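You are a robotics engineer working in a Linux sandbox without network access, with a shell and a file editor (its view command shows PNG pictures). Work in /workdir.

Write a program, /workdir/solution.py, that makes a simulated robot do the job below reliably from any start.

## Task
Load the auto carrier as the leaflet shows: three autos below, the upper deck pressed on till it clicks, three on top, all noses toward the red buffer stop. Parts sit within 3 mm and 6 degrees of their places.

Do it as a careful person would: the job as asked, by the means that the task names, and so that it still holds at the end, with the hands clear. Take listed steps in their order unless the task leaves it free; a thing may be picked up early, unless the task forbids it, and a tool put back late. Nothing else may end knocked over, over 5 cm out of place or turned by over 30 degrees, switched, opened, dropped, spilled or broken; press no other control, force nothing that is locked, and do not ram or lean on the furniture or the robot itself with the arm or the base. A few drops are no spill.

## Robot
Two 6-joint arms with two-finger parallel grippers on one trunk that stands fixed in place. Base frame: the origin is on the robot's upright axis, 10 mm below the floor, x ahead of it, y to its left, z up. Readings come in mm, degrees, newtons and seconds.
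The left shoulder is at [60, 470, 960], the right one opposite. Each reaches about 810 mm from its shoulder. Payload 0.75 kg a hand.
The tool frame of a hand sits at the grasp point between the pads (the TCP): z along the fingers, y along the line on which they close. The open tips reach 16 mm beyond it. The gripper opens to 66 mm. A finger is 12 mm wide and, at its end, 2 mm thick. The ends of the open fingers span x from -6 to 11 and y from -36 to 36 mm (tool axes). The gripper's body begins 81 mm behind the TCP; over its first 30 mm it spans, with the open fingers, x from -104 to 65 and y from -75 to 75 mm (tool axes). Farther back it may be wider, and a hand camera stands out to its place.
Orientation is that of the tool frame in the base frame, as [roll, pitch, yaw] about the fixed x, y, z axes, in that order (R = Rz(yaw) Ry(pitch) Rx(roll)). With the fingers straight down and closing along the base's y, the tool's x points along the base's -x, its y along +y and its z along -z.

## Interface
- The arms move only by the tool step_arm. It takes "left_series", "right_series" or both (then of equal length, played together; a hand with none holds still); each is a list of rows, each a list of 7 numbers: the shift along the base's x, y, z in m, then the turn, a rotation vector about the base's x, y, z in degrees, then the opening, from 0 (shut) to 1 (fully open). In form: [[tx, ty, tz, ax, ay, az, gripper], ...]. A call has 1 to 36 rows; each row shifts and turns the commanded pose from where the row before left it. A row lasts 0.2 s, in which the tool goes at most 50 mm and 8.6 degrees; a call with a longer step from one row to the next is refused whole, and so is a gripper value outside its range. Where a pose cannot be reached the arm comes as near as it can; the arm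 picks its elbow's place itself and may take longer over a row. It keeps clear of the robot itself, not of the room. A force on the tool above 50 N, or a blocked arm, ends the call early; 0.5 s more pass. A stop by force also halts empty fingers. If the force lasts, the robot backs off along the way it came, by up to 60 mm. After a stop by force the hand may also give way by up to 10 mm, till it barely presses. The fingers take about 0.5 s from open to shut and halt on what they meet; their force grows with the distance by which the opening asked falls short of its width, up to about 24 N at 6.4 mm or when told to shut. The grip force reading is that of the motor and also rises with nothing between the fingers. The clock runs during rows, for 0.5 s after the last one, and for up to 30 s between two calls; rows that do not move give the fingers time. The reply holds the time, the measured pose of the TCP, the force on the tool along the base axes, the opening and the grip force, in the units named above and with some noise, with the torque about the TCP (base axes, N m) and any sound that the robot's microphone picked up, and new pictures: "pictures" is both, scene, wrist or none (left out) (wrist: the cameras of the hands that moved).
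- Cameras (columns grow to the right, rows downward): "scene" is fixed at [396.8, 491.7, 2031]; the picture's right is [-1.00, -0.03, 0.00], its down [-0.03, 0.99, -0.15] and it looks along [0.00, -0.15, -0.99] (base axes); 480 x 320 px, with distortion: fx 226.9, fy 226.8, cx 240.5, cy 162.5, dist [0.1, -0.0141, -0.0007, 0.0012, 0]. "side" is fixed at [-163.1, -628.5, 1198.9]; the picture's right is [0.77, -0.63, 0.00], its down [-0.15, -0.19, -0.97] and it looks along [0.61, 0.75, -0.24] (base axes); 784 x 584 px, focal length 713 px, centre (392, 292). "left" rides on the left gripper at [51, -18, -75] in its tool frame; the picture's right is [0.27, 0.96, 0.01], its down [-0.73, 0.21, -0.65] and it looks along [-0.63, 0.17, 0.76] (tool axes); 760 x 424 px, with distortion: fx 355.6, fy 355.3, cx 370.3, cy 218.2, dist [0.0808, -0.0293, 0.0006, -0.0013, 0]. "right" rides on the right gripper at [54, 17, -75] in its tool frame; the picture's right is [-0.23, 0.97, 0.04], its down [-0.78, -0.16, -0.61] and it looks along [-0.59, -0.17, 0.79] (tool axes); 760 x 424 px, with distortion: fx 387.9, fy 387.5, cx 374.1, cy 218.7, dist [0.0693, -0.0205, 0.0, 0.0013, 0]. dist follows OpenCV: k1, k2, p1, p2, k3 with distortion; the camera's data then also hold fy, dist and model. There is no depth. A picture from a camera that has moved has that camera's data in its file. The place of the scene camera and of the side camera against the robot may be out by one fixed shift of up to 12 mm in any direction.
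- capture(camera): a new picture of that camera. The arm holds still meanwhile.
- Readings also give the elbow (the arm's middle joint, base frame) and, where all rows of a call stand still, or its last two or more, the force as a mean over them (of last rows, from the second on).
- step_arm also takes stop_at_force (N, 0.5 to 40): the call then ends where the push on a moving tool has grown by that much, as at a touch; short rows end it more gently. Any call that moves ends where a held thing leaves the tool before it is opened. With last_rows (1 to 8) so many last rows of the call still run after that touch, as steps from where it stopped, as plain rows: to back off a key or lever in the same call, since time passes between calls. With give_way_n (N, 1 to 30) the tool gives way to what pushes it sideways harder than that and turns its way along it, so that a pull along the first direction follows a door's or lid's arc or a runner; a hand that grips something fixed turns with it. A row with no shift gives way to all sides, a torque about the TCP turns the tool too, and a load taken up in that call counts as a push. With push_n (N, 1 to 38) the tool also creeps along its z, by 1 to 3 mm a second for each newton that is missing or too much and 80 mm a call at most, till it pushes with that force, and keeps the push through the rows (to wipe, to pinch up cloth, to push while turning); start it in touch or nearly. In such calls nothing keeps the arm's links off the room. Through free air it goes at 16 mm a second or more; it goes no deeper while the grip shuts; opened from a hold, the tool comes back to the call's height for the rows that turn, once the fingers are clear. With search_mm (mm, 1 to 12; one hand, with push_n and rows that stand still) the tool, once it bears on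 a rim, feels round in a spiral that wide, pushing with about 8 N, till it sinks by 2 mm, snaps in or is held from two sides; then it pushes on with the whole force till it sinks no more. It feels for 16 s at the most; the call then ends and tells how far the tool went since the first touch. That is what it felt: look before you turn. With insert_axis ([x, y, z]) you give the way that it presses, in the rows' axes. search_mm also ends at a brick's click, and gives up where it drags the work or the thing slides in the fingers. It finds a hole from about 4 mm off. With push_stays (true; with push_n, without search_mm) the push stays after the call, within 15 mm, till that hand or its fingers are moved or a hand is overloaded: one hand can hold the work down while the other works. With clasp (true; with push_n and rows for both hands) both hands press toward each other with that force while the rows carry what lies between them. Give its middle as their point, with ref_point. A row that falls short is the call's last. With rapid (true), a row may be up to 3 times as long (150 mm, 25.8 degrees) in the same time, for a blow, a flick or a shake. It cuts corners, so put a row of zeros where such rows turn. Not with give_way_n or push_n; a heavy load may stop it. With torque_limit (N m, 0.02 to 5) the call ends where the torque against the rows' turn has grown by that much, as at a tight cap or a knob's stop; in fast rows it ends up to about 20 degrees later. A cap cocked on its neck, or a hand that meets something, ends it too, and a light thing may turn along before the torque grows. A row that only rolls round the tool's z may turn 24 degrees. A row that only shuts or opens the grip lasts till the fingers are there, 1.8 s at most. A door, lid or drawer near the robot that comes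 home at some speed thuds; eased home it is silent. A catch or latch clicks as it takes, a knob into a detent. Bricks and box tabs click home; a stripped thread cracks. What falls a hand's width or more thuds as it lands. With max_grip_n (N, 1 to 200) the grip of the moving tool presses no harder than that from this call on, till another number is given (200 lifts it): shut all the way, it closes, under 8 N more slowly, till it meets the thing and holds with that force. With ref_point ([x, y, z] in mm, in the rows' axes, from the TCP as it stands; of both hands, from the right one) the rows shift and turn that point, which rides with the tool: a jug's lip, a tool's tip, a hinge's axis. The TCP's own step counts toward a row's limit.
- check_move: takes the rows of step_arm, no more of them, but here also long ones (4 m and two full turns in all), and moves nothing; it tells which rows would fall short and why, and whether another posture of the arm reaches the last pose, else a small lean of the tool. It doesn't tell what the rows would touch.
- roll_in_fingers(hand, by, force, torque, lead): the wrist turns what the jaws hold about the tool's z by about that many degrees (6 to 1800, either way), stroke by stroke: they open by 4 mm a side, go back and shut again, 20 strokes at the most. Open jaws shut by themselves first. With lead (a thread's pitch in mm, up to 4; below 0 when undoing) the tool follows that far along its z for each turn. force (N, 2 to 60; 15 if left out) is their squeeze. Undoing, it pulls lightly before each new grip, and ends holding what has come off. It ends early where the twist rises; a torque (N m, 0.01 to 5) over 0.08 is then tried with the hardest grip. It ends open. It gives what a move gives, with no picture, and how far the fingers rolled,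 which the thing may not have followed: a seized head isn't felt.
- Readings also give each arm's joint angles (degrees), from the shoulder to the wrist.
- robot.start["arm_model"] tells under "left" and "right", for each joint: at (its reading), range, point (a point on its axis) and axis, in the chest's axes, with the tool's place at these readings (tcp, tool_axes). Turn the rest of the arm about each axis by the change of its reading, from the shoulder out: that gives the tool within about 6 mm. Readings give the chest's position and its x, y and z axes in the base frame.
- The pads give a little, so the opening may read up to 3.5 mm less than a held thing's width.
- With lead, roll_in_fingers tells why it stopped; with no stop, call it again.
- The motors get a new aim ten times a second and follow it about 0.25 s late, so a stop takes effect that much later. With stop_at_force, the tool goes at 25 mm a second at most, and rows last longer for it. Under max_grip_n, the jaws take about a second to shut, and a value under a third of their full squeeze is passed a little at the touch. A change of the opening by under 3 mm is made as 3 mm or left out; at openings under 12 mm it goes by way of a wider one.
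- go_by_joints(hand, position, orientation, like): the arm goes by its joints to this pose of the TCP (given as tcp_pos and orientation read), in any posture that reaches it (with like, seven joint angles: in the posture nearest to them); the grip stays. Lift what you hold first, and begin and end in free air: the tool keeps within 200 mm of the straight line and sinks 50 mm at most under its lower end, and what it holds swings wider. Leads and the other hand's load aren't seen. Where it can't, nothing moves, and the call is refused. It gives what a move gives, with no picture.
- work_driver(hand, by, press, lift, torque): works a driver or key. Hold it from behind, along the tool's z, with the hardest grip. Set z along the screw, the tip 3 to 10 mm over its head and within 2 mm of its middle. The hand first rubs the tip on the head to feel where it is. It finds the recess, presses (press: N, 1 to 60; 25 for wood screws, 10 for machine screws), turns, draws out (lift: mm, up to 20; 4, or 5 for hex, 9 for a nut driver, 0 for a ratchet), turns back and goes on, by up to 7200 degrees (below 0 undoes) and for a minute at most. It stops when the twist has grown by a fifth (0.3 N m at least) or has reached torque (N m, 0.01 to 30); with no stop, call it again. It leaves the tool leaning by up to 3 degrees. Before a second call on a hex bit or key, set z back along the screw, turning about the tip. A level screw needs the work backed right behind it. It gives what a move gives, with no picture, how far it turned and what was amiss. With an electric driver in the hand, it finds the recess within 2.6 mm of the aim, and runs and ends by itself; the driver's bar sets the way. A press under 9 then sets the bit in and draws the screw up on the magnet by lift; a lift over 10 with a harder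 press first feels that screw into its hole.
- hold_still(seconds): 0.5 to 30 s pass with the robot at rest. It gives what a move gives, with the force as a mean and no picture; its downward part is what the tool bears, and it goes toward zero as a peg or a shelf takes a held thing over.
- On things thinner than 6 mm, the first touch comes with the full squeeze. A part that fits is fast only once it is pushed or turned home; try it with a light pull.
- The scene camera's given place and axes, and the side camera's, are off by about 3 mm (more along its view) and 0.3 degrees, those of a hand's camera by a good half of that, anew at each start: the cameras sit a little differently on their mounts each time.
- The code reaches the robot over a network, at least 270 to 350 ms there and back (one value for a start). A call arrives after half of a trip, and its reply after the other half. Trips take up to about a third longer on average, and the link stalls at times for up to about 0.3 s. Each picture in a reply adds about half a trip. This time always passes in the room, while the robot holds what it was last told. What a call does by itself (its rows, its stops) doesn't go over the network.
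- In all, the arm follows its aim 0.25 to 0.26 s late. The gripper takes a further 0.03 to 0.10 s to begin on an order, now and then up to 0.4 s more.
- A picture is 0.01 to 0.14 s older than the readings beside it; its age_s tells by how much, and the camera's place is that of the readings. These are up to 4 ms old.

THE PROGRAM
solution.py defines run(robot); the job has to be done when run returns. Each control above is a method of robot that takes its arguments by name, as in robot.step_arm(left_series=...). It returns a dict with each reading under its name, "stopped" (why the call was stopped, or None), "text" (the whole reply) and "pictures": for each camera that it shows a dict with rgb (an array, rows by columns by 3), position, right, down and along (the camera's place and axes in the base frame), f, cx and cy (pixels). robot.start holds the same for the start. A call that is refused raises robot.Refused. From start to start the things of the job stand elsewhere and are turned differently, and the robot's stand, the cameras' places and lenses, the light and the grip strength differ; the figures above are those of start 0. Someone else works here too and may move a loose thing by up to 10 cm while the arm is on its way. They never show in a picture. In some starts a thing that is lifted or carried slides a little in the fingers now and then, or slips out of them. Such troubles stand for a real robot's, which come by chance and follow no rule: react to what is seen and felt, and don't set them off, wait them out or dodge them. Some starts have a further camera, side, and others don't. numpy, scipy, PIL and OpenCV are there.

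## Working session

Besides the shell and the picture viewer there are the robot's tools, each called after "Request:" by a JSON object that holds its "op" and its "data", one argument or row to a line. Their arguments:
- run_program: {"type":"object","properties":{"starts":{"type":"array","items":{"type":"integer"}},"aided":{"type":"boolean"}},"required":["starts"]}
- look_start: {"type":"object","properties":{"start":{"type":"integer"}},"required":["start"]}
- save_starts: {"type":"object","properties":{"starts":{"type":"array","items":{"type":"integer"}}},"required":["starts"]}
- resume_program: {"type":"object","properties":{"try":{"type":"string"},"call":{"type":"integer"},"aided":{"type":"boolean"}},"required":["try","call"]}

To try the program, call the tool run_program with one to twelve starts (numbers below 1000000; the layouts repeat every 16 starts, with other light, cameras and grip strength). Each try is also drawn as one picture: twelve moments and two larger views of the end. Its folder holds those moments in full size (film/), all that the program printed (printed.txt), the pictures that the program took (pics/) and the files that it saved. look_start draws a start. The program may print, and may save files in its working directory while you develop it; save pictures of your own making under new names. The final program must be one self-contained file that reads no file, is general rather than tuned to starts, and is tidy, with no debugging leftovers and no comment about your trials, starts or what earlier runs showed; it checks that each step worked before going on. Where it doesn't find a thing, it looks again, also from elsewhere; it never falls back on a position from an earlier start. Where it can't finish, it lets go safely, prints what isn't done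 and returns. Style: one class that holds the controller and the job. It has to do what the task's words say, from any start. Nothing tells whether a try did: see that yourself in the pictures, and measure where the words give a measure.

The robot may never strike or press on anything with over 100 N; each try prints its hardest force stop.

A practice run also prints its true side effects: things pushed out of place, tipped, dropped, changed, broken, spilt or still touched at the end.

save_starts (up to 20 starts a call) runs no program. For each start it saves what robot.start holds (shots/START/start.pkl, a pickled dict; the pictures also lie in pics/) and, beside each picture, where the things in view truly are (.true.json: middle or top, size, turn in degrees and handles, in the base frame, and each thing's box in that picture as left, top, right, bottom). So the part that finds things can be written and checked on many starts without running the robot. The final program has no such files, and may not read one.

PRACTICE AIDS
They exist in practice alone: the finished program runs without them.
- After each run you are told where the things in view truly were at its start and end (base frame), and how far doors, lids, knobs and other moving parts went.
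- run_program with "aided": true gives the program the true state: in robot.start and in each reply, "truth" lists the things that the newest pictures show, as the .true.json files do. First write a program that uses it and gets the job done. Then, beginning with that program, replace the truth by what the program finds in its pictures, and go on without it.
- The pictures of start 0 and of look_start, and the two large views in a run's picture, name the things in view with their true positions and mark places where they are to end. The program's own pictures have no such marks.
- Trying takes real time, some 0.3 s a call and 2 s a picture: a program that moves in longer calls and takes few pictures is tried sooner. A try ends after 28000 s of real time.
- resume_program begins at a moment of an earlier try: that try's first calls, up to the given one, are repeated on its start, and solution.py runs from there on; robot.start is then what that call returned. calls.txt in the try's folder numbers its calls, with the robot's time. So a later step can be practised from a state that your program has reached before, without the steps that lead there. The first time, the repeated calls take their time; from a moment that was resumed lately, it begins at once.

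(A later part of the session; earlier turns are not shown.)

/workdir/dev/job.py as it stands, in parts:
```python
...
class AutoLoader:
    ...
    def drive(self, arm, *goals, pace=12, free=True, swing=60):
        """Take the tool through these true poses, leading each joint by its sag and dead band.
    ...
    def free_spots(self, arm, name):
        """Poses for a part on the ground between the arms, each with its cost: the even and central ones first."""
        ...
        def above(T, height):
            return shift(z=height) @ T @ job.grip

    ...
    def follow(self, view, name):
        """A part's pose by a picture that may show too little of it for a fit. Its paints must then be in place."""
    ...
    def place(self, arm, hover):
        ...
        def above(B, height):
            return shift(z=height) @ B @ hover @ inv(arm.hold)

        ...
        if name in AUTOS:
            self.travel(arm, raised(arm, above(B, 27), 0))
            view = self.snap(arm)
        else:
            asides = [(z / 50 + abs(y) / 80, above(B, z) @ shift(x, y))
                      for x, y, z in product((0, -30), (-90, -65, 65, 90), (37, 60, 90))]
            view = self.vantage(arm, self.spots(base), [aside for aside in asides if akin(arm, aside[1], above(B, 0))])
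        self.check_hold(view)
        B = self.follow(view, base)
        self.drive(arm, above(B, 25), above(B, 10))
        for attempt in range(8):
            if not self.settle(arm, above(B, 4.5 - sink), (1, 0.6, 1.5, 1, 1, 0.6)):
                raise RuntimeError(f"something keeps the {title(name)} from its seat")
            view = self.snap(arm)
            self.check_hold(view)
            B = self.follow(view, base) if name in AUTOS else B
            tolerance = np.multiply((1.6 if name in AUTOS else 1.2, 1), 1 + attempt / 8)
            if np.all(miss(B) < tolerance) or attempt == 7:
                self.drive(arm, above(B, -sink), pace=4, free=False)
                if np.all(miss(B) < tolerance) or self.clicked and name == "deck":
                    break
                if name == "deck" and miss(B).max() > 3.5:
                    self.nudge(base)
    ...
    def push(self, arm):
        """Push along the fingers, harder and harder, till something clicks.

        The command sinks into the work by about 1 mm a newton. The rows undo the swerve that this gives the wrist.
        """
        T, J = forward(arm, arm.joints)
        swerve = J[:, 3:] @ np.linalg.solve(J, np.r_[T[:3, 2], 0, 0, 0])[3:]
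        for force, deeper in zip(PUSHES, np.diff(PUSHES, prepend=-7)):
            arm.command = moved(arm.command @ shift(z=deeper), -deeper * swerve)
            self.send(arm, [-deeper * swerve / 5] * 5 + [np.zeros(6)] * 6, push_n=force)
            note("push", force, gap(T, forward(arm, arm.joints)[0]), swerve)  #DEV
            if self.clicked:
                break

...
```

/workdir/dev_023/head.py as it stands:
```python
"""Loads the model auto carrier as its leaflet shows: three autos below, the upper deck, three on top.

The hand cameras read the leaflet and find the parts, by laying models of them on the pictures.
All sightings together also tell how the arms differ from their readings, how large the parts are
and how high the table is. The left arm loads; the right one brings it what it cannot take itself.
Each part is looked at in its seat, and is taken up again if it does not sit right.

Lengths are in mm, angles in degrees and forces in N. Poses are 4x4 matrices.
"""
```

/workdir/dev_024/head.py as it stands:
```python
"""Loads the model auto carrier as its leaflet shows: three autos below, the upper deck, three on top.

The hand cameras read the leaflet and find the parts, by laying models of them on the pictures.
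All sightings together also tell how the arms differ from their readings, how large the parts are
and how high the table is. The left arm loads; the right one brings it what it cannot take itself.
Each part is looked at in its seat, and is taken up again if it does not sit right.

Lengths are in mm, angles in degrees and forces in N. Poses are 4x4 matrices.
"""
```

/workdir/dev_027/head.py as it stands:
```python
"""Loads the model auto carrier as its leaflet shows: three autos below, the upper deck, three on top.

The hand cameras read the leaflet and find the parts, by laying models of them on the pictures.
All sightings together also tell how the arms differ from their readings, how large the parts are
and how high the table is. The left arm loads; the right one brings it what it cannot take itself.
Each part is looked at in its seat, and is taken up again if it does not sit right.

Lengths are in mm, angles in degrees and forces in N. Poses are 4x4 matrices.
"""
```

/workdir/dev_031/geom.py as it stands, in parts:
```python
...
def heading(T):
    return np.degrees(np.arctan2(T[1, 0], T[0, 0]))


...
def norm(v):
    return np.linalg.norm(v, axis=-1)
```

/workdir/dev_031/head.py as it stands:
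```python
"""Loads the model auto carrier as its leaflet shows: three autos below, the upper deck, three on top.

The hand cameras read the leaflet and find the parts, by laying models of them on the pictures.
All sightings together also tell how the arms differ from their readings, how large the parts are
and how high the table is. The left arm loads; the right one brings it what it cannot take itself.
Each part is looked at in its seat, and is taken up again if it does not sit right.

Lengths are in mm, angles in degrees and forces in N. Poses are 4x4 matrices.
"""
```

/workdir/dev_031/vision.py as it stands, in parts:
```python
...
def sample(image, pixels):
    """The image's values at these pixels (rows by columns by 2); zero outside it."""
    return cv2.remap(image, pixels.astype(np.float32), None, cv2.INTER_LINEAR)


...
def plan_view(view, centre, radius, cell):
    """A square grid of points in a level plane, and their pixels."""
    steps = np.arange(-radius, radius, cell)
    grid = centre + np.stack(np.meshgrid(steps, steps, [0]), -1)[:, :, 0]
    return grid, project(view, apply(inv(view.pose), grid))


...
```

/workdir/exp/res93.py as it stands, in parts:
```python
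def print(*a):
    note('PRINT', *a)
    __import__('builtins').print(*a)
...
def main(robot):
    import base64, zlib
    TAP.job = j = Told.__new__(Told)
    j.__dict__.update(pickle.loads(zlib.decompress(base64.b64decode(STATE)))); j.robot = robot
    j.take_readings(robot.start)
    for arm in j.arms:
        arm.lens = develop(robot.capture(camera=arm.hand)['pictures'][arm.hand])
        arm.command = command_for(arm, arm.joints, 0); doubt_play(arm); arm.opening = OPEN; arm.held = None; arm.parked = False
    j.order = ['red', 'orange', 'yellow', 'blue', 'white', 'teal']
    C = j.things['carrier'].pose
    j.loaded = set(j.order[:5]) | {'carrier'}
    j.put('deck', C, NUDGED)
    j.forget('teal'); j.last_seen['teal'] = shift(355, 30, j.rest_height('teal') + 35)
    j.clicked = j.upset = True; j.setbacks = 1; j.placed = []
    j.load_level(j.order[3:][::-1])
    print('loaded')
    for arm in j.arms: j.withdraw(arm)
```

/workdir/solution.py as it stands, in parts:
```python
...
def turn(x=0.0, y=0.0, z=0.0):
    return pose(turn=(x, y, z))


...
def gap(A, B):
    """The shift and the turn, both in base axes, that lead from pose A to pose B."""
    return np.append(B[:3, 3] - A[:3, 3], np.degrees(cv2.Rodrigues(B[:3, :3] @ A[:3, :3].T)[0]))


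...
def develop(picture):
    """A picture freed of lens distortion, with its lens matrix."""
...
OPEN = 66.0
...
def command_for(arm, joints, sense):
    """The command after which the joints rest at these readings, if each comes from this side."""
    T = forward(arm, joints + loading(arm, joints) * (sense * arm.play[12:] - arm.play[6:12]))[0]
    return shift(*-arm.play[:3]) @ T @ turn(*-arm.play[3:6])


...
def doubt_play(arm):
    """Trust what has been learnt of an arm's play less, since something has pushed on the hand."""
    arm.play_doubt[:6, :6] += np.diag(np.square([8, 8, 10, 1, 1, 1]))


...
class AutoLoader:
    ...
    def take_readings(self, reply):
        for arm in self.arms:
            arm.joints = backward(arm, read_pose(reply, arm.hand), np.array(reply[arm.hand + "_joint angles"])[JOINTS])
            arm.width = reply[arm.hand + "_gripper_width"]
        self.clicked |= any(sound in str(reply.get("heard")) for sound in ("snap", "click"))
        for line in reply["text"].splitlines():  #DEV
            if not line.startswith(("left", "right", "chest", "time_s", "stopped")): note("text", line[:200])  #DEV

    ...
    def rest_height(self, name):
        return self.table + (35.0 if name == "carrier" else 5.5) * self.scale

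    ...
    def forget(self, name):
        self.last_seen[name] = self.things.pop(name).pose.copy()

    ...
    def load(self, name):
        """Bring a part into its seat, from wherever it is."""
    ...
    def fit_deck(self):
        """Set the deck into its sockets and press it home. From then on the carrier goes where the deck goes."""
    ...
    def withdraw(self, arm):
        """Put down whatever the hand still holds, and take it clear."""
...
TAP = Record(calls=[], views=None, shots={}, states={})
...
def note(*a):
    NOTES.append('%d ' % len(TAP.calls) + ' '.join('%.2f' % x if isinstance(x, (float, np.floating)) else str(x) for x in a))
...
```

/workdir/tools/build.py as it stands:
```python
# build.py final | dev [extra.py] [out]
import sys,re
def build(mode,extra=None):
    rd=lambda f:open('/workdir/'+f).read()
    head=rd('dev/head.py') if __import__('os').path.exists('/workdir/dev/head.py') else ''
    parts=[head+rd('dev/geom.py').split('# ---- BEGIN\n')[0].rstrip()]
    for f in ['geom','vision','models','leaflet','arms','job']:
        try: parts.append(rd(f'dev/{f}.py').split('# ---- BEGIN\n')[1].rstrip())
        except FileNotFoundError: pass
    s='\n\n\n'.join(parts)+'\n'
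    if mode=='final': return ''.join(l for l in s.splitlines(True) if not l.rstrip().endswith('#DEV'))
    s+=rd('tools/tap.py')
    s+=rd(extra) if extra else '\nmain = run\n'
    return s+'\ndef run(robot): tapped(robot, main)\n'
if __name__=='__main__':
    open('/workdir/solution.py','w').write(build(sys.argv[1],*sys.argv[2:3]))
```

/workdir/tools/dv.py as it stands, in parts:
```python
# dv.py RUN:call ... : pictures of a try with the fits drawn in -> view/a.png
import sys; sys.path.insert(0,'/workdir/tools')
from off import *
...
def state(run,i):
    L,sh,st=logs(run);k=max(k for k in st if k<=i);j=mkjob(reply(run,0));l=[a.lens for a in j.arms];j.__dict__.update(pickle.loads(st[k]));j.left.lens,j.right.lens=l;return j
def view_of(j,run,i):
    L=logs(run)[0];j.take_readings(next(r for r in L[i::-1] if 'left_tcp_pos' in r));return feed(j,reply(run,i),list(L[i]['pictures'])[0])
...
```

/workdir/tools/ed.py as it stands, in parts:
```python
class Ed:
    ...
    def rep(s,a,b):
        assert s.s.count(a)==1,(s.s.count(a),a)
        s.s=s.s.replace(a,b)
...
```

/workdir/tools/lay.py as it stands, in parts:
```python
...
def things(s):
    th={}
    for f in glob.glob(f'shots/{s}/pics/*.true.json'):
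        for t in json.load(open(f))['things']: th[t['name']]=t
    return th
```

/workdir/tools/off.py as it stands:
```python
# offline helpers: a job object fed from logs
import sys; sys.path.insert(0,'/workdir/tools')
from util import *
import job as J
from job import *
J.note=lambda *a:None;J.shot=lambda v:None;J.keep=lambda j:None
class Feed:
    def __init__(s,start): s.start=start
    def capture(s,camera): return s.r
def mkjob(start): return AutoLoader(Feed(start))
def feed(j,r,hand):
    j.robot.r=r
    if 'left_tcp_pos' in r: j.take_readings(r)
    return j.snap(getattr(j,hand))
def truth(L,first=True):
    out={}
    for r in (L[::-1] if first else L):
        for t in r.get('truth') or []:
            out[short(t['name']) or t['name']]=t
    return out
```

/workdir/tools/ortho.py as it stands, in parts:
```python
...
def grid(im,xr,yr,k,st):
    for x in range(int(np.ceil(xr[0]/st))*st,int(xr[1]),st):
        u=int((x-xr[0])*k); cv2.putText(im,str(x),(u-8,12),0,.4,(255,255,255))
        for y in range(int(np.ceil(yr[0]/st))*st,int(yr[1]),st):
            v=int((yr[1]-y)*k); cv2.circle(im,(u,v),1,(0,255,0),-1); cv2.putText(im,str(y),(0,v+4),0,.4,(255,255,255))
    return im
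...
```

View /workdir/view/a.png

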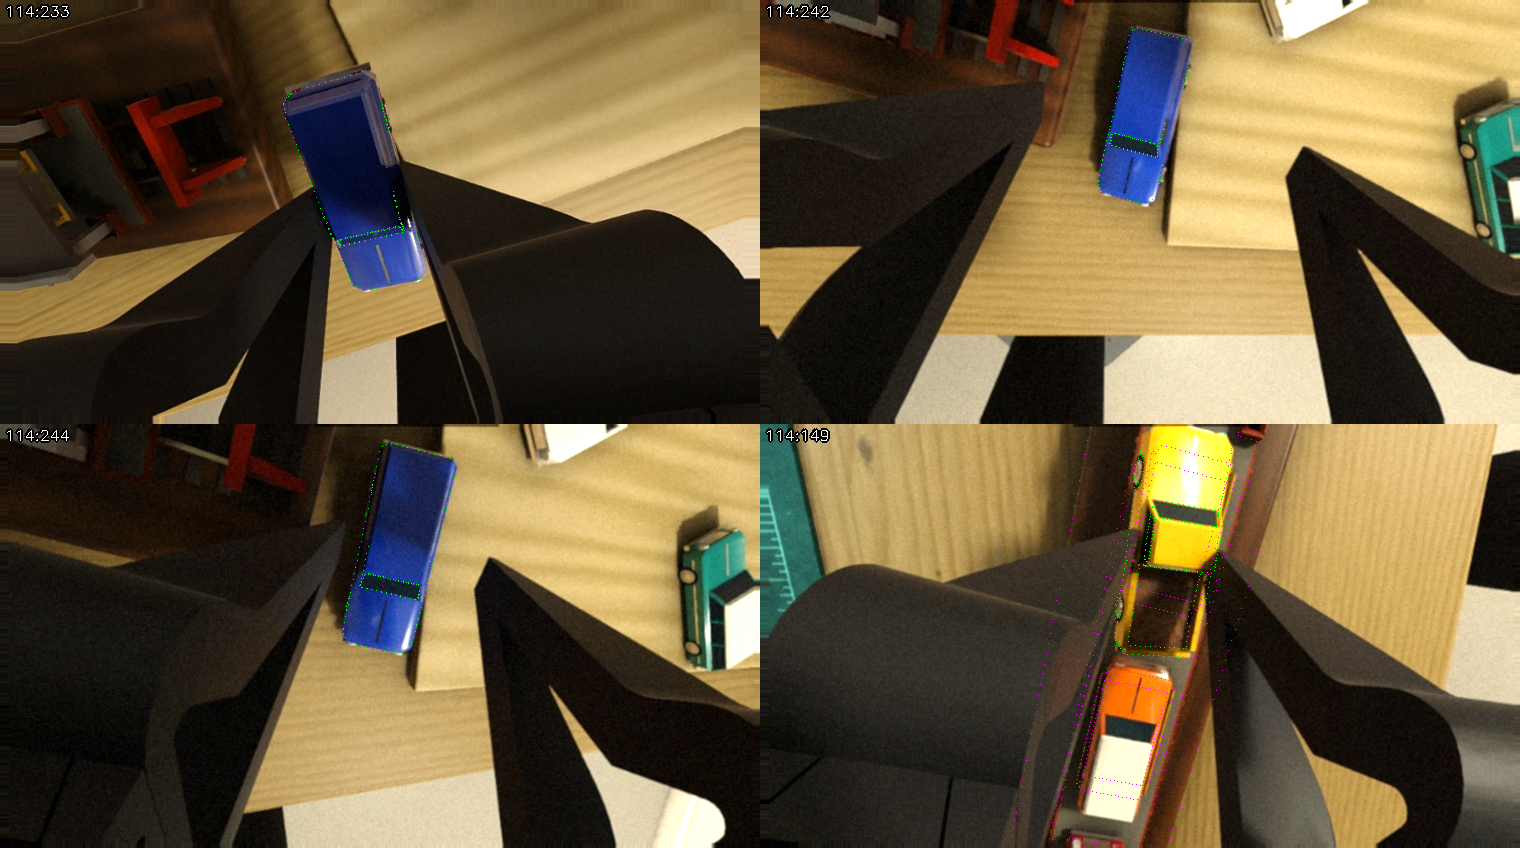

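```bash
cd /workdir && sed -n 176,184p runs/035_start114/notes.txt | cut -c1-140; grep -h "relay" runs/035*/notes.txt runs/023*/notes.txt | cut -c1-80 | head -70; cat > /tmp/r.py <<'E'
import sys; sys.path.insert(0,'/workdir/tools')
from dv import *
ims=[]
for a in sys.argv[1:]:
    run,c=a.split(':');c=int(c)
    j=state(run,c); v=view_of(j,run,c)
    j.look=lambda *a:v
    name=next(n for n in j.order if n not in j.loaded)
    ch=j.free_spots(v.arm,name)
    middle=np.array([400,-10,j.table+3]);grid,px=plan_view(v,middle,200,2)
    top=np.clip(sample(v.smooth,px)[...,::-1]*1.3,0,255).astype(np.uint8)
    r=cv2.applyColorMap(np.clip(j.rough*25/8*255,0,255).astype(np.uint8),cv2.COLORMAP_JET)
    top=cv2.resize(top,(424,424));r=cv2.resize(r,(424,424))
    for n,(cost,T) in enumerate(ch[:20:2]):
        d=np.linalg.norm(grid[...,:2]-T[:2,3],axis=-1);i,k=np.unravel_index(d.argmin(),d.shape)
        cv2.putText(top,'%d'%n,(int(k*424/200),int(i*424/200)),0,.4,(0,0,255),1);print(n,round(cost,2),T[:2,3],round(heading(T)))
    ims.append(np.hstack([np.clip(v.rgb[...,::-1]*1.3,0,255).astype(np.uint8),top,r]))
cv2.imwrite('view/a.png',np.vstack(ims))
E
python3 /tmp/r.py 035_start114:114
```

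```text
111   see carrier 1 0.47 0.67 230 [-0.13 -1.66  1.14  0.58  0.27 -0.04] 
111 seated? orange [-0.16  0.08 -3.03 -2.36 -0.49  0.36]
112 drive left 13 [ 292.82  298.97 1116.1 ] err [ 0.57  0.75 -0.27  0.05  0.24  0.31]
113 drive right 20 [ 440.1  -33.6 1037.6] err [ 0.02 -3.08  2.04 -0.19 -0.51  0.08]
114   see yellow 2 0.75 0.64 135 [-1.21  2.76 -1.06 -0.28 -0.41 -0.3 ] 
114   see blue 1 0.85 0.75 108 [ 0.1   3.67  0.25  0.68 -2.02  0.27] 
114   see white 1 0.86 0.92 102 [-0.5   3.06  0.01 -0.52  0.18 -0.24] 
114   see teal 1 0.77 0.67 225 [-0.44  2.95 -0.97  0.75 -1.37  0.1 ] 
114   relay 4 [440. -18.] 0.00 9.84 0.69
26   relay 0 [344. -42.] 0.00 15.35 0.00
26   relay 1 [344. -42.] 180.00 10.80 0.16
26   relay 2 [332. -30.] 90.00 10.51 0.00
63   relay 0 [332. -18.] 90.00 4.57 0.00
63   relay 1 [332. -18.] -90.00 3.29 0.30
102   relay 0 [332. -18.] 90.00 4.57 0.14
102   relay 1 [332. -18.] -90.00 3.37 0.33
279   relay 0 [332. -18.] 90.00 3.07 0.00
279   relay 1 [332. -18.] -90.00 2.49 0.30
319   relay 0 [332. -18.] 90.00 2.51 1.76
319   relay 1 [332. -18.] -90.00 1.91 0.80
33   relay 2 [404. -66.] 0.00 11.74 0.00
87   relay 1 [416. -54.] -120.00 13.09 0.36
87   relay 3 [416. -66.] -30.00 6.34 0.15
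183   relay 5 [416. -66.] -30.00 4.24 2.24
183   relay 19 [428. -30.] -90.00 4.40 1.14
221   relay 1 [416. -66.] -90.00 5.84 0.30
221   relay 5 [416. -66.] -30.00 5.16 0.15
221   relay 15 [428. -30.] -30.00 3.78 1.35
257   relay 1 [416. -66.] -90.00 8.68 0.30
257   relay 3 [416. -66.] -30.00 6.02 0.15
26   relay 2 [536.  30.] 90.00 11.68 38.98
26   relay 8 [440. -18.] 0.00 10.86 1.94
26   relay 9 [440. -18.] 180.00 10.83 1.00
64   relay 2 [548.  18.] 0.00 12.72 20.09
64   relay 4 [440. -18.] 0.00 10.07 0.78
114   relay 4 [440. -18.] 0.00 9.84 0.69
224   relay 14 [440. -18.] 0.00 13.34 2.83
224   relay 15 [440. -18.] 180.00 9.93 3.53
270   relay 1 [452. -78.] -60.00 9.21 6.31
270   relay 3 [440. -78.] -90.00 9.78 4.84
270   relay 9 [452. -78.] -30.00 7.58 5.67
270   relay 27 [428. -30.] -90.00 7.47 5.37
340   relay 9 [464. -66.] -30.00 6.15 2.28
50   relay 1 [464. 102.] -90.00 1.64 9.60
50   relay 3 [476. 102.] -150.00 3.09 6.58
88   relay 0 [476. 102.] 30.00 3.14 6.33
211   relay 0 [464. 102.] 90.00 2.43 15.47
211   relay 2 [476. 102.] 30.00 3.97 6.09
250   relay 1 [464. 102.] -90.00 2.31 9.60
250   relay 5 [476. 102.] -150.00 4.15 6.58
290   relay 0 [464. 102.] 90.00 4.50 9.24
290   relay 2 [476. 102.] 30.00 3.29 9.15
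49   relay 1 [464. 102.] -90.00 2.08 9.60
49   relay 7 [476. 102.] -150.00 3.97 6.59
91   relay 0 [464. 102.] 90.00 4.40 9.30
91   relay 8 [476. 102.] 30.00 3.78 6.31
95   relay 0 [464. 102.] 90.00 4.43 9.30
95   relay 6 [476. 102.] 30.00 3.78 6.29
187   relay 0 [464. 102.] 90.00 2.35 15.43
187   relay 8 [476. 102.] 30.00 4.53 6.04
227   relay 1 [452. 102.] -90.00 2.42 6.48
265   relay 0 [464.  90.] 0.00 2.26 34.63
265   relay 2 [464. 102.] 90.00 4.79 9.44
265   relay 6 [476. 102.] 30.00 3.65 9.35
30   relay 0 [428. 114.] 60.00 1.90 22.34
30   relay 2 [344. 114.] 0.00 1.86 10.66
30   relay 4 [428. 114.] 30.00 1.87 3.60
30   relay 10 [356. 126.] 90.00 1.96 2.30
30   relay 12 [308. 102.] 30.00 1.97 1.16
30   relay 14 [296.  78.] 60.00 1.98 1.00
30   relay 28 [284.  78.] 90.00 2.08 0.27
26   relay 0 [404.  66.] 30.00 3.83 1.30
152   relay 0 [404.  66.] 30.00 4.25 4.31
152   relay 2 [392.  66.] 120.00 3.72 4.62
152   relay 4 [404.  78.] 60.00 3.77 4.30
152   relay 6 [392.  78.] 90.00 3.77 3.72
191   relay 0 [416.  66.] 30.00 2.24 1.46
228   relay 0 [404.  66.] 30.00 1.87 5.10
228   relay 1 [404.  66.] -150.00 2.00 2.05
0 3.76 [ 512. -210.] 90
1 4.21 [ 512. -210.] 120
2 5.24 [440. -18.] 0
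3 5.47 [548.   6.] 0
4 5.49 [548.  18.] 90
5 7.09 [ 500. -210.] 60
6 8.48 [548.   6.] 30
7 8.5 [536.  54.] 90
8 8.54 [548.  30.] 120
9 8.77 [536.  90.] 90
```

View /workdir/view/a.png

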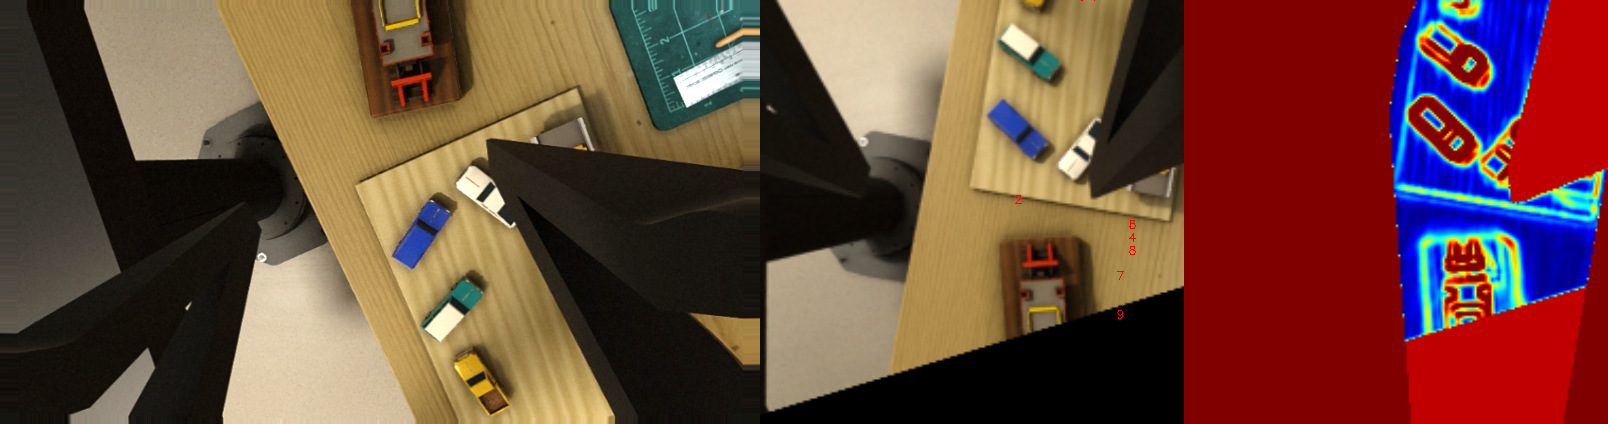

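```bash
cd /workdir && cat > /tmp/e.py <<'E'
import sys; sys.path.insert(0,'tools')
from ed import Ed
with Ed('dev/job.py') as e:
    e.rep("[-deeper * swerve / 5] * 5 + [np.zeros(6)] * 6, push_n=force)","[np.zeros(6)] * 4 + [-deeper * swerve / 5] * 5 + [np.zeros(6)] * 3, push_n=force)")
    e.rep("""        B = self.follow(view, base)
        self.drive(arm, above(B, 25), above(B, 10))
""","""        B = self.follow(view, base)
        if name == "deck":
            # Too little of the carrier shows beside the deck for this picture to tell its heading.
            swivel = gap(self.things[base].pose, B)[5]
            B = B @ turn(z=np.clip(swivel, -0.3, 0.3) - swivel)
        self.drive(arm, above(B, 25), above(B, 10))
""")
E
python3 /tmp/e.py; cat runs/031_start104/printed.txt; sed -n 140,160p runs/031_start104/calls.txt | cut -c1-160; cat tools/resume.py; ls runs/034_start104; tail -30 runs/034_start104/solution.py | cut -c1-200
```

```text
Setback: the deck has slipped out of the fingers.
Setback: there is no way to take the deck.
Setback: there is no way to take the deck.
Setback: there is no way to take the deck.
Setback: there is no way to take the deck.
Setback: there is no way to take the deck.
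Setback: there is no way to take the deck.
Setback: there is no way to take the deck.
Setback: there is no way to take the deck.
Setback: there is no way to take the deck.
Setback: there is no way to take the deck.
Setback: there is no way to take the deck.
Setback: there is no way to take the deck.
Setback: there is no way to take the deck.
Stopped, as the deck could not be put in its place. Not done: the upper deck, the autos on top.
140 345.5 s capture
141 348.1 s step_arm
142 348.5 s capture
143 353.3 s step_arm
144 358.0 s step_arm
145 358.4 s capture
146 360.4 s step_arm
147 360.7 s capture
148 362.5 s step_arm
149 363.8 s step_arm
150 365.1 s step_arm
151 367.7 s step_arm
152 370.5 s step_arm
153 379.1 s step_arm
154 380.6 s step_arm
155 381.0 s capture
156 396.0 s step_arm
157 396.4 s capture
158 408.0 s step_arm
159 411.2 s step_arm
160 411.5 s capture
# resume.py exp.py RUN:call [RUN:call ...] : dev build whose restored(robot) gives the job as it was after that call
import sys; sys.path.insert(0,'/workdir/tools')
from replay import *
import base64,zlib,build,replay as RP
from multiprocessing import Pool
def state(a):
    run,call=a.split(':');call=int(call);f=f'/tmp/state_{run}_{call}.pkl'
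    if not os.path.exists(f):
        spec=importlib.util.spec_from_file_location('S',f'runs/{run}/solution.py');S=importlib.util.module_from_spec(spec);spec.loader.exec_module(S)
        L=load('runs/'+run);keep={};S.TAP.calls.append(L[0])
        class R(Replay):
            def __getattr__(s,name):
                if s.i==call-1: keep.update({x.hand:(x.command.copy(),x.opening) for x in S.TAP.job.arms})
                return Replay.__getattr__(s,name)
        try: S.main(R(L,call))
        except End: pass
        j=S.TAP.job
        if not L[call]['stopped']:
            for x in j.arms: x.command,x.opening=keep[x.hand]
        pickle.dump((L[call]['left_tcp_pos'],{k:v for k,v in j.__dict__.items() if k not in('robot','rough')}),open(f,'wb'))
    return pickle.load(open(f,'rb'))
st=Pool(2).map(state,sys.argv[2:],1)
s=build.build('dev',sys.argv[1])
s+='''
def restored(robot):
    import base64, zlib
    states = pickle.loads(zlib.decompress(base64.b64decode(%r)))
    j = AutoLoader.__new__(AutoLoader); TAP.job = j
    j.__dict__.update(min(states, key=lambda s: norm(np.subtract(s[0], robot.start['left_tcp_pos'])))[1]); j.robot = robot
    return j
'''%base64.b64encode(zlib.compress(pickle.dumps(st))).decode()
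open('solution.py','w').write(s)
calls.txt
film
film.png
printed.txt
solution.py
def run(robot):
    print(robot.start["text"])
```

```bash
cd /workdir && cat > exp/res104.py <<'E'

def print(*a):
    note('PRINT', *a)
    __import__('builtins').print(*a)
class Told(AutoLoader):
    def pick(self, arm, name, job):
        print('pick', arm.hand, name, 'side', job.side, job.poses[0][:3, 3].round(), 'cost', round(job.cost, 1))
        super().pick(arm, name, job)
def main(robot):
    import base64, zlib
    TAP.job = j = Told.__new__(Told)
    j.__dict__.update(pickle.loads(zlib.decompress(base64.b64decode(STATE)))); j.robot = robot
    j.take_readings(robot.start)
    for arm in j.arms:
        arm.lens = develop(robot.capture(camera=arm.hand)['pictures'][arm.hand])
        arm.command = command_for(arm, arm.joints, 0); doubt_play(arm); arm.opening = OPEN; arm.held = None; arm.parked = False
    j.right.opening = 0
    j.forget('deck'); j.last_seen['deck'][:3, 3] = 400, 0, j.rest_height('deck') + 35
    j.upset = True; j.setbacks = 1
    j.fit_deck()
    print('fitted')
    for arm in j.arms: j.withdraw(arm)
E
python3 tools/build.py dev exp/res104.py && python3 - <<'E'
import pickle,base64,zlib,sys
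sys.path.insert(0,'tools')
sh,st=pickle.load(open('runs/035_start104/dbg.pkl','rb'))
s=open('solution.py').read().replace('b64decode(STATE)','b64decode(%r)'%base64.b64encode(zlib.compress(st[140])).decode())
open('solution.py','w').write(s)
E
python3 -c "import ast;ast.parse(open('/workdir/solution.py').read())"
```

```text
(no output)
```

```bash
cd /workdir && grep -n "swivel" solution.py dev/job.py | cut -c1-140 && grep -c "b64decode('" solution.py && tail -5 solution.py | cut -c1-120; ls runs | tail -3
```

```text
solution.py:1712:            swivel = gap(self.things[base].pose, B)[5]
solution.py:1713:            B = B @ turn(z=np.clip(swivel, -0.3, 0.3) - swivel)
dev/job.py:885:            swivel = gap(self.things[base].pose, B)[5]
dev/job.py:886:            B = B @ turn(z=np.clip(swivel, -0.3, 0.3) - swivel)
1
    j.fit_deck()
    print('fitted')
    for arm in j.arms: j.withdraw(arm)

def run(robot): tapped(robot, main)
035_start111
035_start114
035_start99
```

Request:
{"op": "resume_program", "data": {
  "try": "031_start104",
  "call": 153,
  "aided": true
}}

```text
start 104: the program ran to its end; ended at 737 s after 86 calls; force stops 0; side effects: none; picture: runs/036_start104/film.png
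truly, at the start (base frame, mm): auto carrier middle [393.0, 156.0, 827.0], turned 97.0 degrees; red model coupe middle [424.0, -280.0, 820.0], turned 97.0 degrees; orange model wagon middle [447.0, -172.0, 820.0], turned 125.0 degrees; yellow model pickup middle [468.0, -263.0, 820.0], turned 99.0 degrees; blue model van middle [356.0, -119.0, 820.0], turned 114.0 degrees; white model coupe middle [358.0, -202.0, 820.0], turned 121.0 degrees; teal model wagon middle [482.0, -77.0, 820.0], turned 161.0 degrees; upper deck middle [517.0, -227.0, 826.0], turned -81.0 degrees; board of autos middle [440.0, -189.0, 809.0], turned -76.0 degrees; sliding door of the long model boxcar middle [577.0, 170.0, 839.0], slid to -0.0 (shut 0.0, open 25.0); long model boxcar middle [593.0, 172.0, 835.0], turned -85.0 degrees; plain end truck of the long model boxcar middle [599.0, 106.0, 815.0], turned to 0.0 degrees (shut -15.0, open 15.0); brake end truck of the long model boxcar middle [587.0, 237.0, 815.0], turned to -0.0 degrees (shut -15.0, open 15.0); roofwalk model boxcar middle [631.0, 160.0, 836.0], turned -85.0 degrees; model auto transporter middle [641.0, -309.0, 902.0], turned -90.0 degrees; tweezer leg middle [645.0, -114.0, 811.0], turned to -0.0 degrees (shut 0.0, open 3.0)
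truly, at the end (base frame, mm): auto carrier middle [393.0, 156.0, 827.0], turned 97.0 degrees; red model coupe middle [402.0, 79.0, 852.0], turned 97.0 degrees; orange model wagon middle [392.0, 156.0, 852.0], turned 97.0 degrees; yellow model pickup middle [383.0, 233.0, 852.0], turned 96.0 degrees; blue model van middle [356.0, -118.0, 821.0], turned 115.0 degrees; white model coupe middle [359.0, -201.0, 821.0], turned 121.0 degrees; teal model wagon middle [483.0, -76.0, 821.0], turned 160.0 degrees; upper deck middle [580.0, -225.0, 826.0], turned -95.0 degrees; board of autos middle [443.0, -186.0, 809.0], turned -76.0 degrees; sliding door of the long model boxcar middle [577.0, 170.0, 839.0], slid to -0.0 (shut 0.0, open 25.0); long model boxcar middle [593.0, 172.0, 835.0], turned -85.0 degrees; plain end truck of the long model boxcar middle [599.0, 106.0, 815.0], turned to 0.0 degrees (shut -15.0, open 15.0); roofwalk model boxcar middle [631.0, 160.0, 836.0], turned -85.0 degrees; model auto transporter middle [641.0, -309.0, 902.0], turned -91.0 degrees; brake end truck of the long model boxcar middle [587.0, 237.0, 815.0], turned to -0.0 degrees (shut -15.0, open 15.0); heavily chipped model boxcar middle [669.0, 164.0, 834.0], turned -85.0 degrees
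truly, parts that move: sliding door of the long model boxcar slides from 0 (shut) to 25 (open) mm: -0 at the start, -0 to -0 on the way, -0 at the end; plain end truck of the long model boxcar turns from -15 (shut) to 15 (open) degrees: 0 at the start, 0 to 0 on the way, 0 at the end; brake end truck of the long model boxcar turns from -15 (shut) to 15 (open) degrees: -0 at the start, -0 to -0 on the way, -0 at the end; tweezer leg turns from 0 (shut) to 3 (open) degrees: -0 at the start, -0 to 0.1 on the way, 0.1 at the end
Setback: there is no way to take the deck.
Setback: there is no way to take the deck.
Setback: there is no way to take the deck.
Setback: there is no way to take the deck.
Setback: there is no way to take the deck.
Setback: there is no way to take the deck.
Setback: there is no way to take the deck.
Setback: there is no way to take the deck.
Setback: there is no way to take the deck.
Setback: there is no way to take the deck.
Setback: there is no way to take the deck.
Setback: there is no way to take the deck.
Setback: there is no way to take the deck.
Setback: there is no way to take the deck.
sist
    raise TimeoutError(failure)
TimeoutError: the deck could not be put in its place

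calls 86 pics 30 real 403 cpu 159
```

```bash
cd /workdir; grep -v "drive" runs/036_start104/notes.txt | cut -c1-140 | head -60
```

```text
5   see deck 52 0.73 0.94 122 [ 574. -227.  839.] 180
8   see blue 1 0.79 0.67 90 [ 1.86 -0.44  0.25 -0.34 -1.16  1.22] 
8   see white 1 0.76 0.67 121 [ 0.78  0.79 -0.47  0.67 -0.92  0.47] 
8   see teal 1 0.85 0.57 191 [ 0.96 -0.45 -0.53  0.66 -0.34  0.66] 
8 SETBACK there is no way to take the deck
8 PRINT Setback: there is no way to take the deck.
11   see deck 59 0.78 0.86 242 [ 574. -228.  839.] 180
14   see blue 1 0.79 0.67 90 [ 1.27 -0.37  0.05 -0.53 -1.27  0.58] 
14   see white 1 0.78 0.65 124 [ 0.46  0.46 -0.69  0.37 -1.17  0.31] 
14   see teal 1 0.84 0.60 183 [ 0.66 -0.72 -0.99 -0.05  0.26  0.43] 
14 SETBACK there is no way to take the deck
14 PRINT Setback: there is no way to take the deck.
17   see deck 58 0.76 0.86 254 [ 574. -228.  839.] 180
20   see blue 1 0.79 0.66 93 [ 0.72 -0.23  0.17 -0.77 -0.27  0.54] 
20   see white 1 0.75 0.66 118 [ 0.13  0.62 -0.45  1.08 -0.69  0.46] 
20   see teal 1 0.86 0.60 192 [ 0.54 -0.75 -1.08  0.38  0.12  0.85] 
20 SETBACK there is no way to take the deck
20 PRINT Setback: there is no way to take the deck.
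23   see deck 58 0.75 0.85 248 [ 574. -228.  839.] 180
26   see blue 1 0.78 0.67 89 [ 0.97 -0.28  0.34 -0.31 -1.21  0.59] 
26   see white 1 0.77 0.67 121 [ 0.5   0.45 -0.26  0.71 -1.45  0.39] 
26   see teal 1 0.85 0.60 182 [ 0.75 -0.71 -0.8   0.26 -0.04  0.42] 
26 SETBACK there is no way to take the deck
26 PRINT Setback: there is no way to take the deck.
29   see deck 58 0.76 0.86 254 [ 574. -228.  839.] 180
32   see blue 1 0.78 0.61 91 [ 0.87 -0.41 -0.   -0.37 -0.3   0.25] 
32   see white 1 0.75 0.64 119 [ 0.48  0.43 -0.26  0.65 -0.86  0.16] 
32   see teal 1 0.85 0.60 189 [ 0.88 -0.68 -0.94  0.34 -0.18  0.65] 
32 SETBACK there is no way to take the deck
32 PRINT Setback: there is no way to take the deck.
35   see deck 56 0.77 0.86 232 [ 574. -228.  839.] 180
38   see blue 1 0.78 0.63 90 [ 0.44 -0.37  0.01 -0.51 -0.14  0.37] 
38   see white 1 0.79 0.65 121 [ 0.21  0.05 -0.42  0.64 -0.63  0.11] 
38   see teal 1 0.84 0.57 188 [ 0.37 -0.29 -0.6   0.62 -0.35  0.73] 
38 SETBACK there is no way to take the deck
38 PRINT Setback: there is no way to take the deck.
41   see deck 57 0.77 0.85 250 [ 574. -228.  838.] 180
44   see blue 1 0.79 0.62 91 [ 0.37 -0.49  0.55 -0.82 -0.77  0.  ] 
44   see white 1 0.78 0.66 125 [-0.02 -0.22 -0.17  0.05 -1.12  0.5 ] 
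44   see teal 1 0.86 0.58 190 [ 0.51 -0.84 -0.83  0.75 -0.46  0.61] 
44 SETBACK there is no way to take the deck
44 PRINT Setback: there is no way to take the deck.
47   see deck 57 0.79 0.86 242 [ 574. -228.  839.] 180
50   see blue 1 0.80 0.61 94 [ 0.58 -0.21  0.27 -0.99  0.68 -0.08] 
50   see white 1 0.77 0.66 124 [ 0.53  0.14 -0.38  0.29 -0.99  0.27] 
50   see teal 1 0.84 0.58 190 [ 0.87 -0.57 -0.97  0.53 -0.29  0.74] 
50 SETBACK there is no way to take the deck
50 PRINT Setback: there is no way to take the deck.
53   see deck 56 0.78 0.86 241 [ 574. -228.  839.] 180
56   see blue 1 0.79 0.67 90 [ 0.54 -0.22 -0.09 -0.19 -1.14  0.74] 
56   see white 1 0.78 0.67 121 [ 0.13  0.22 -0.44  0.67 -0.75  0.03] 
56   see teal 1 0.86 0.59 190 [ 0.46 -0.54 -0.88  0.63 -0.42  0.6 ] 
56 SETBACK there is no way to take the deck
56 PRINT Setback: there is no way to take the deck.
59   see deck 58 0.78 0.86 225 [ 574. -228.  839.] 180
62   see blue 1 0.77 0.65 89 [ 0.36 -0.64 -0.09 -0.61 -0.44  0.54] 
62   see white 1 0.77 0.67 122 [ 0.2   0.   -0.33  0.72 -0.69  0.41] 
62   see teal 1 0.85 0.59 191 [ 0.52 -0.35 -0.58  0.62 -0.51  0.52] 
62 SETBACK there is no way to take the deck
62 PRINT Setback: there is no way to take the deck.
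```

View /workdir/runs/036_start104/film.png

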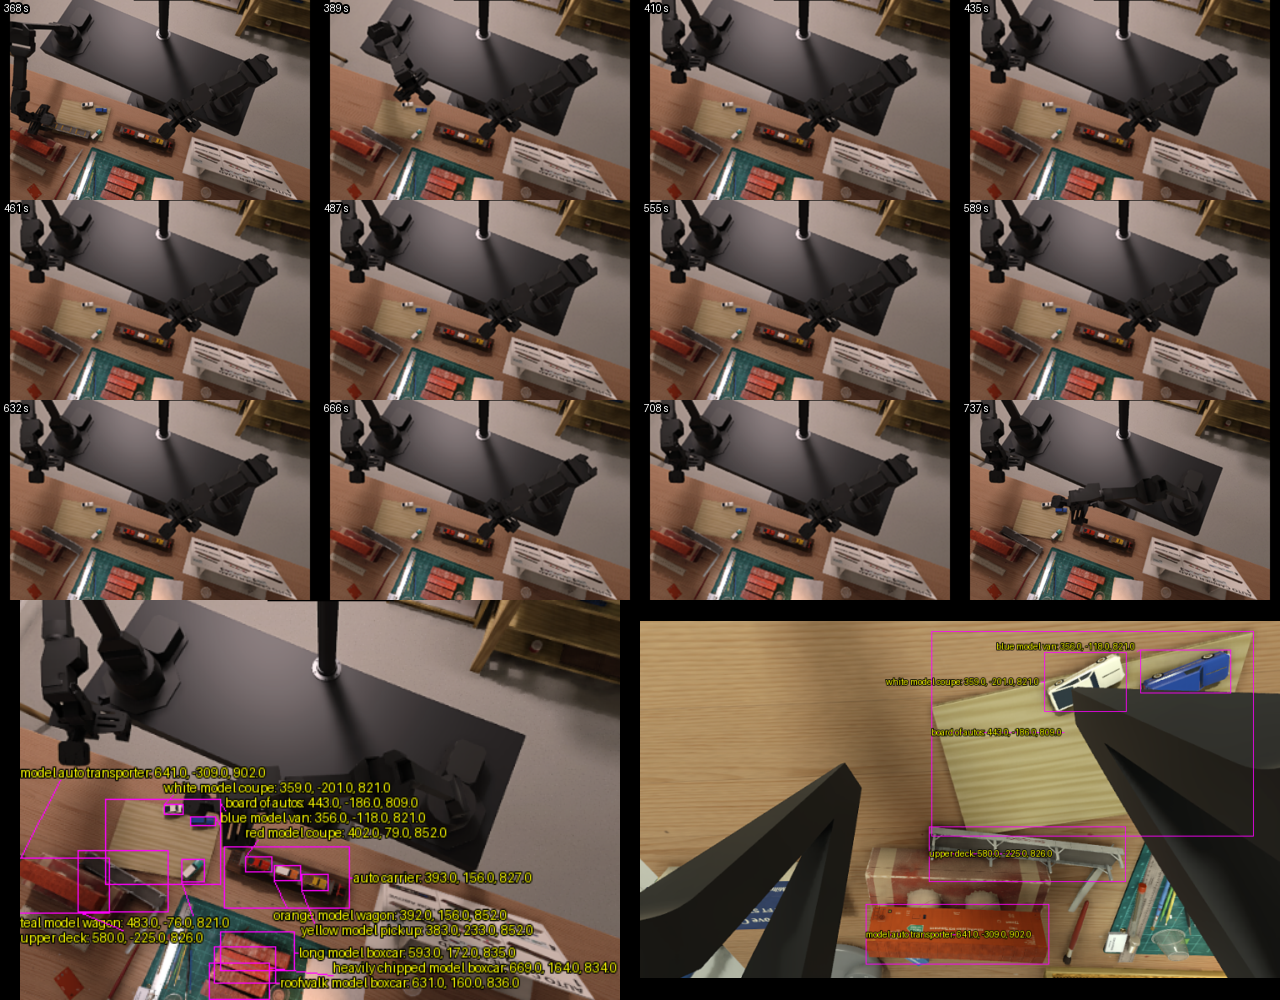

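```bash
cd /workdir && python3 tools/build.py final && python3 -c "import solution" && grep -c "DEV\|note(" solution.py; awk 'length>120' solution.py | wc -l; wc -l solution.py; cp -r dev dev_037 && cp solution.py dev_037/solution_037.py
```

```text
0
0
1897 solution.py
```

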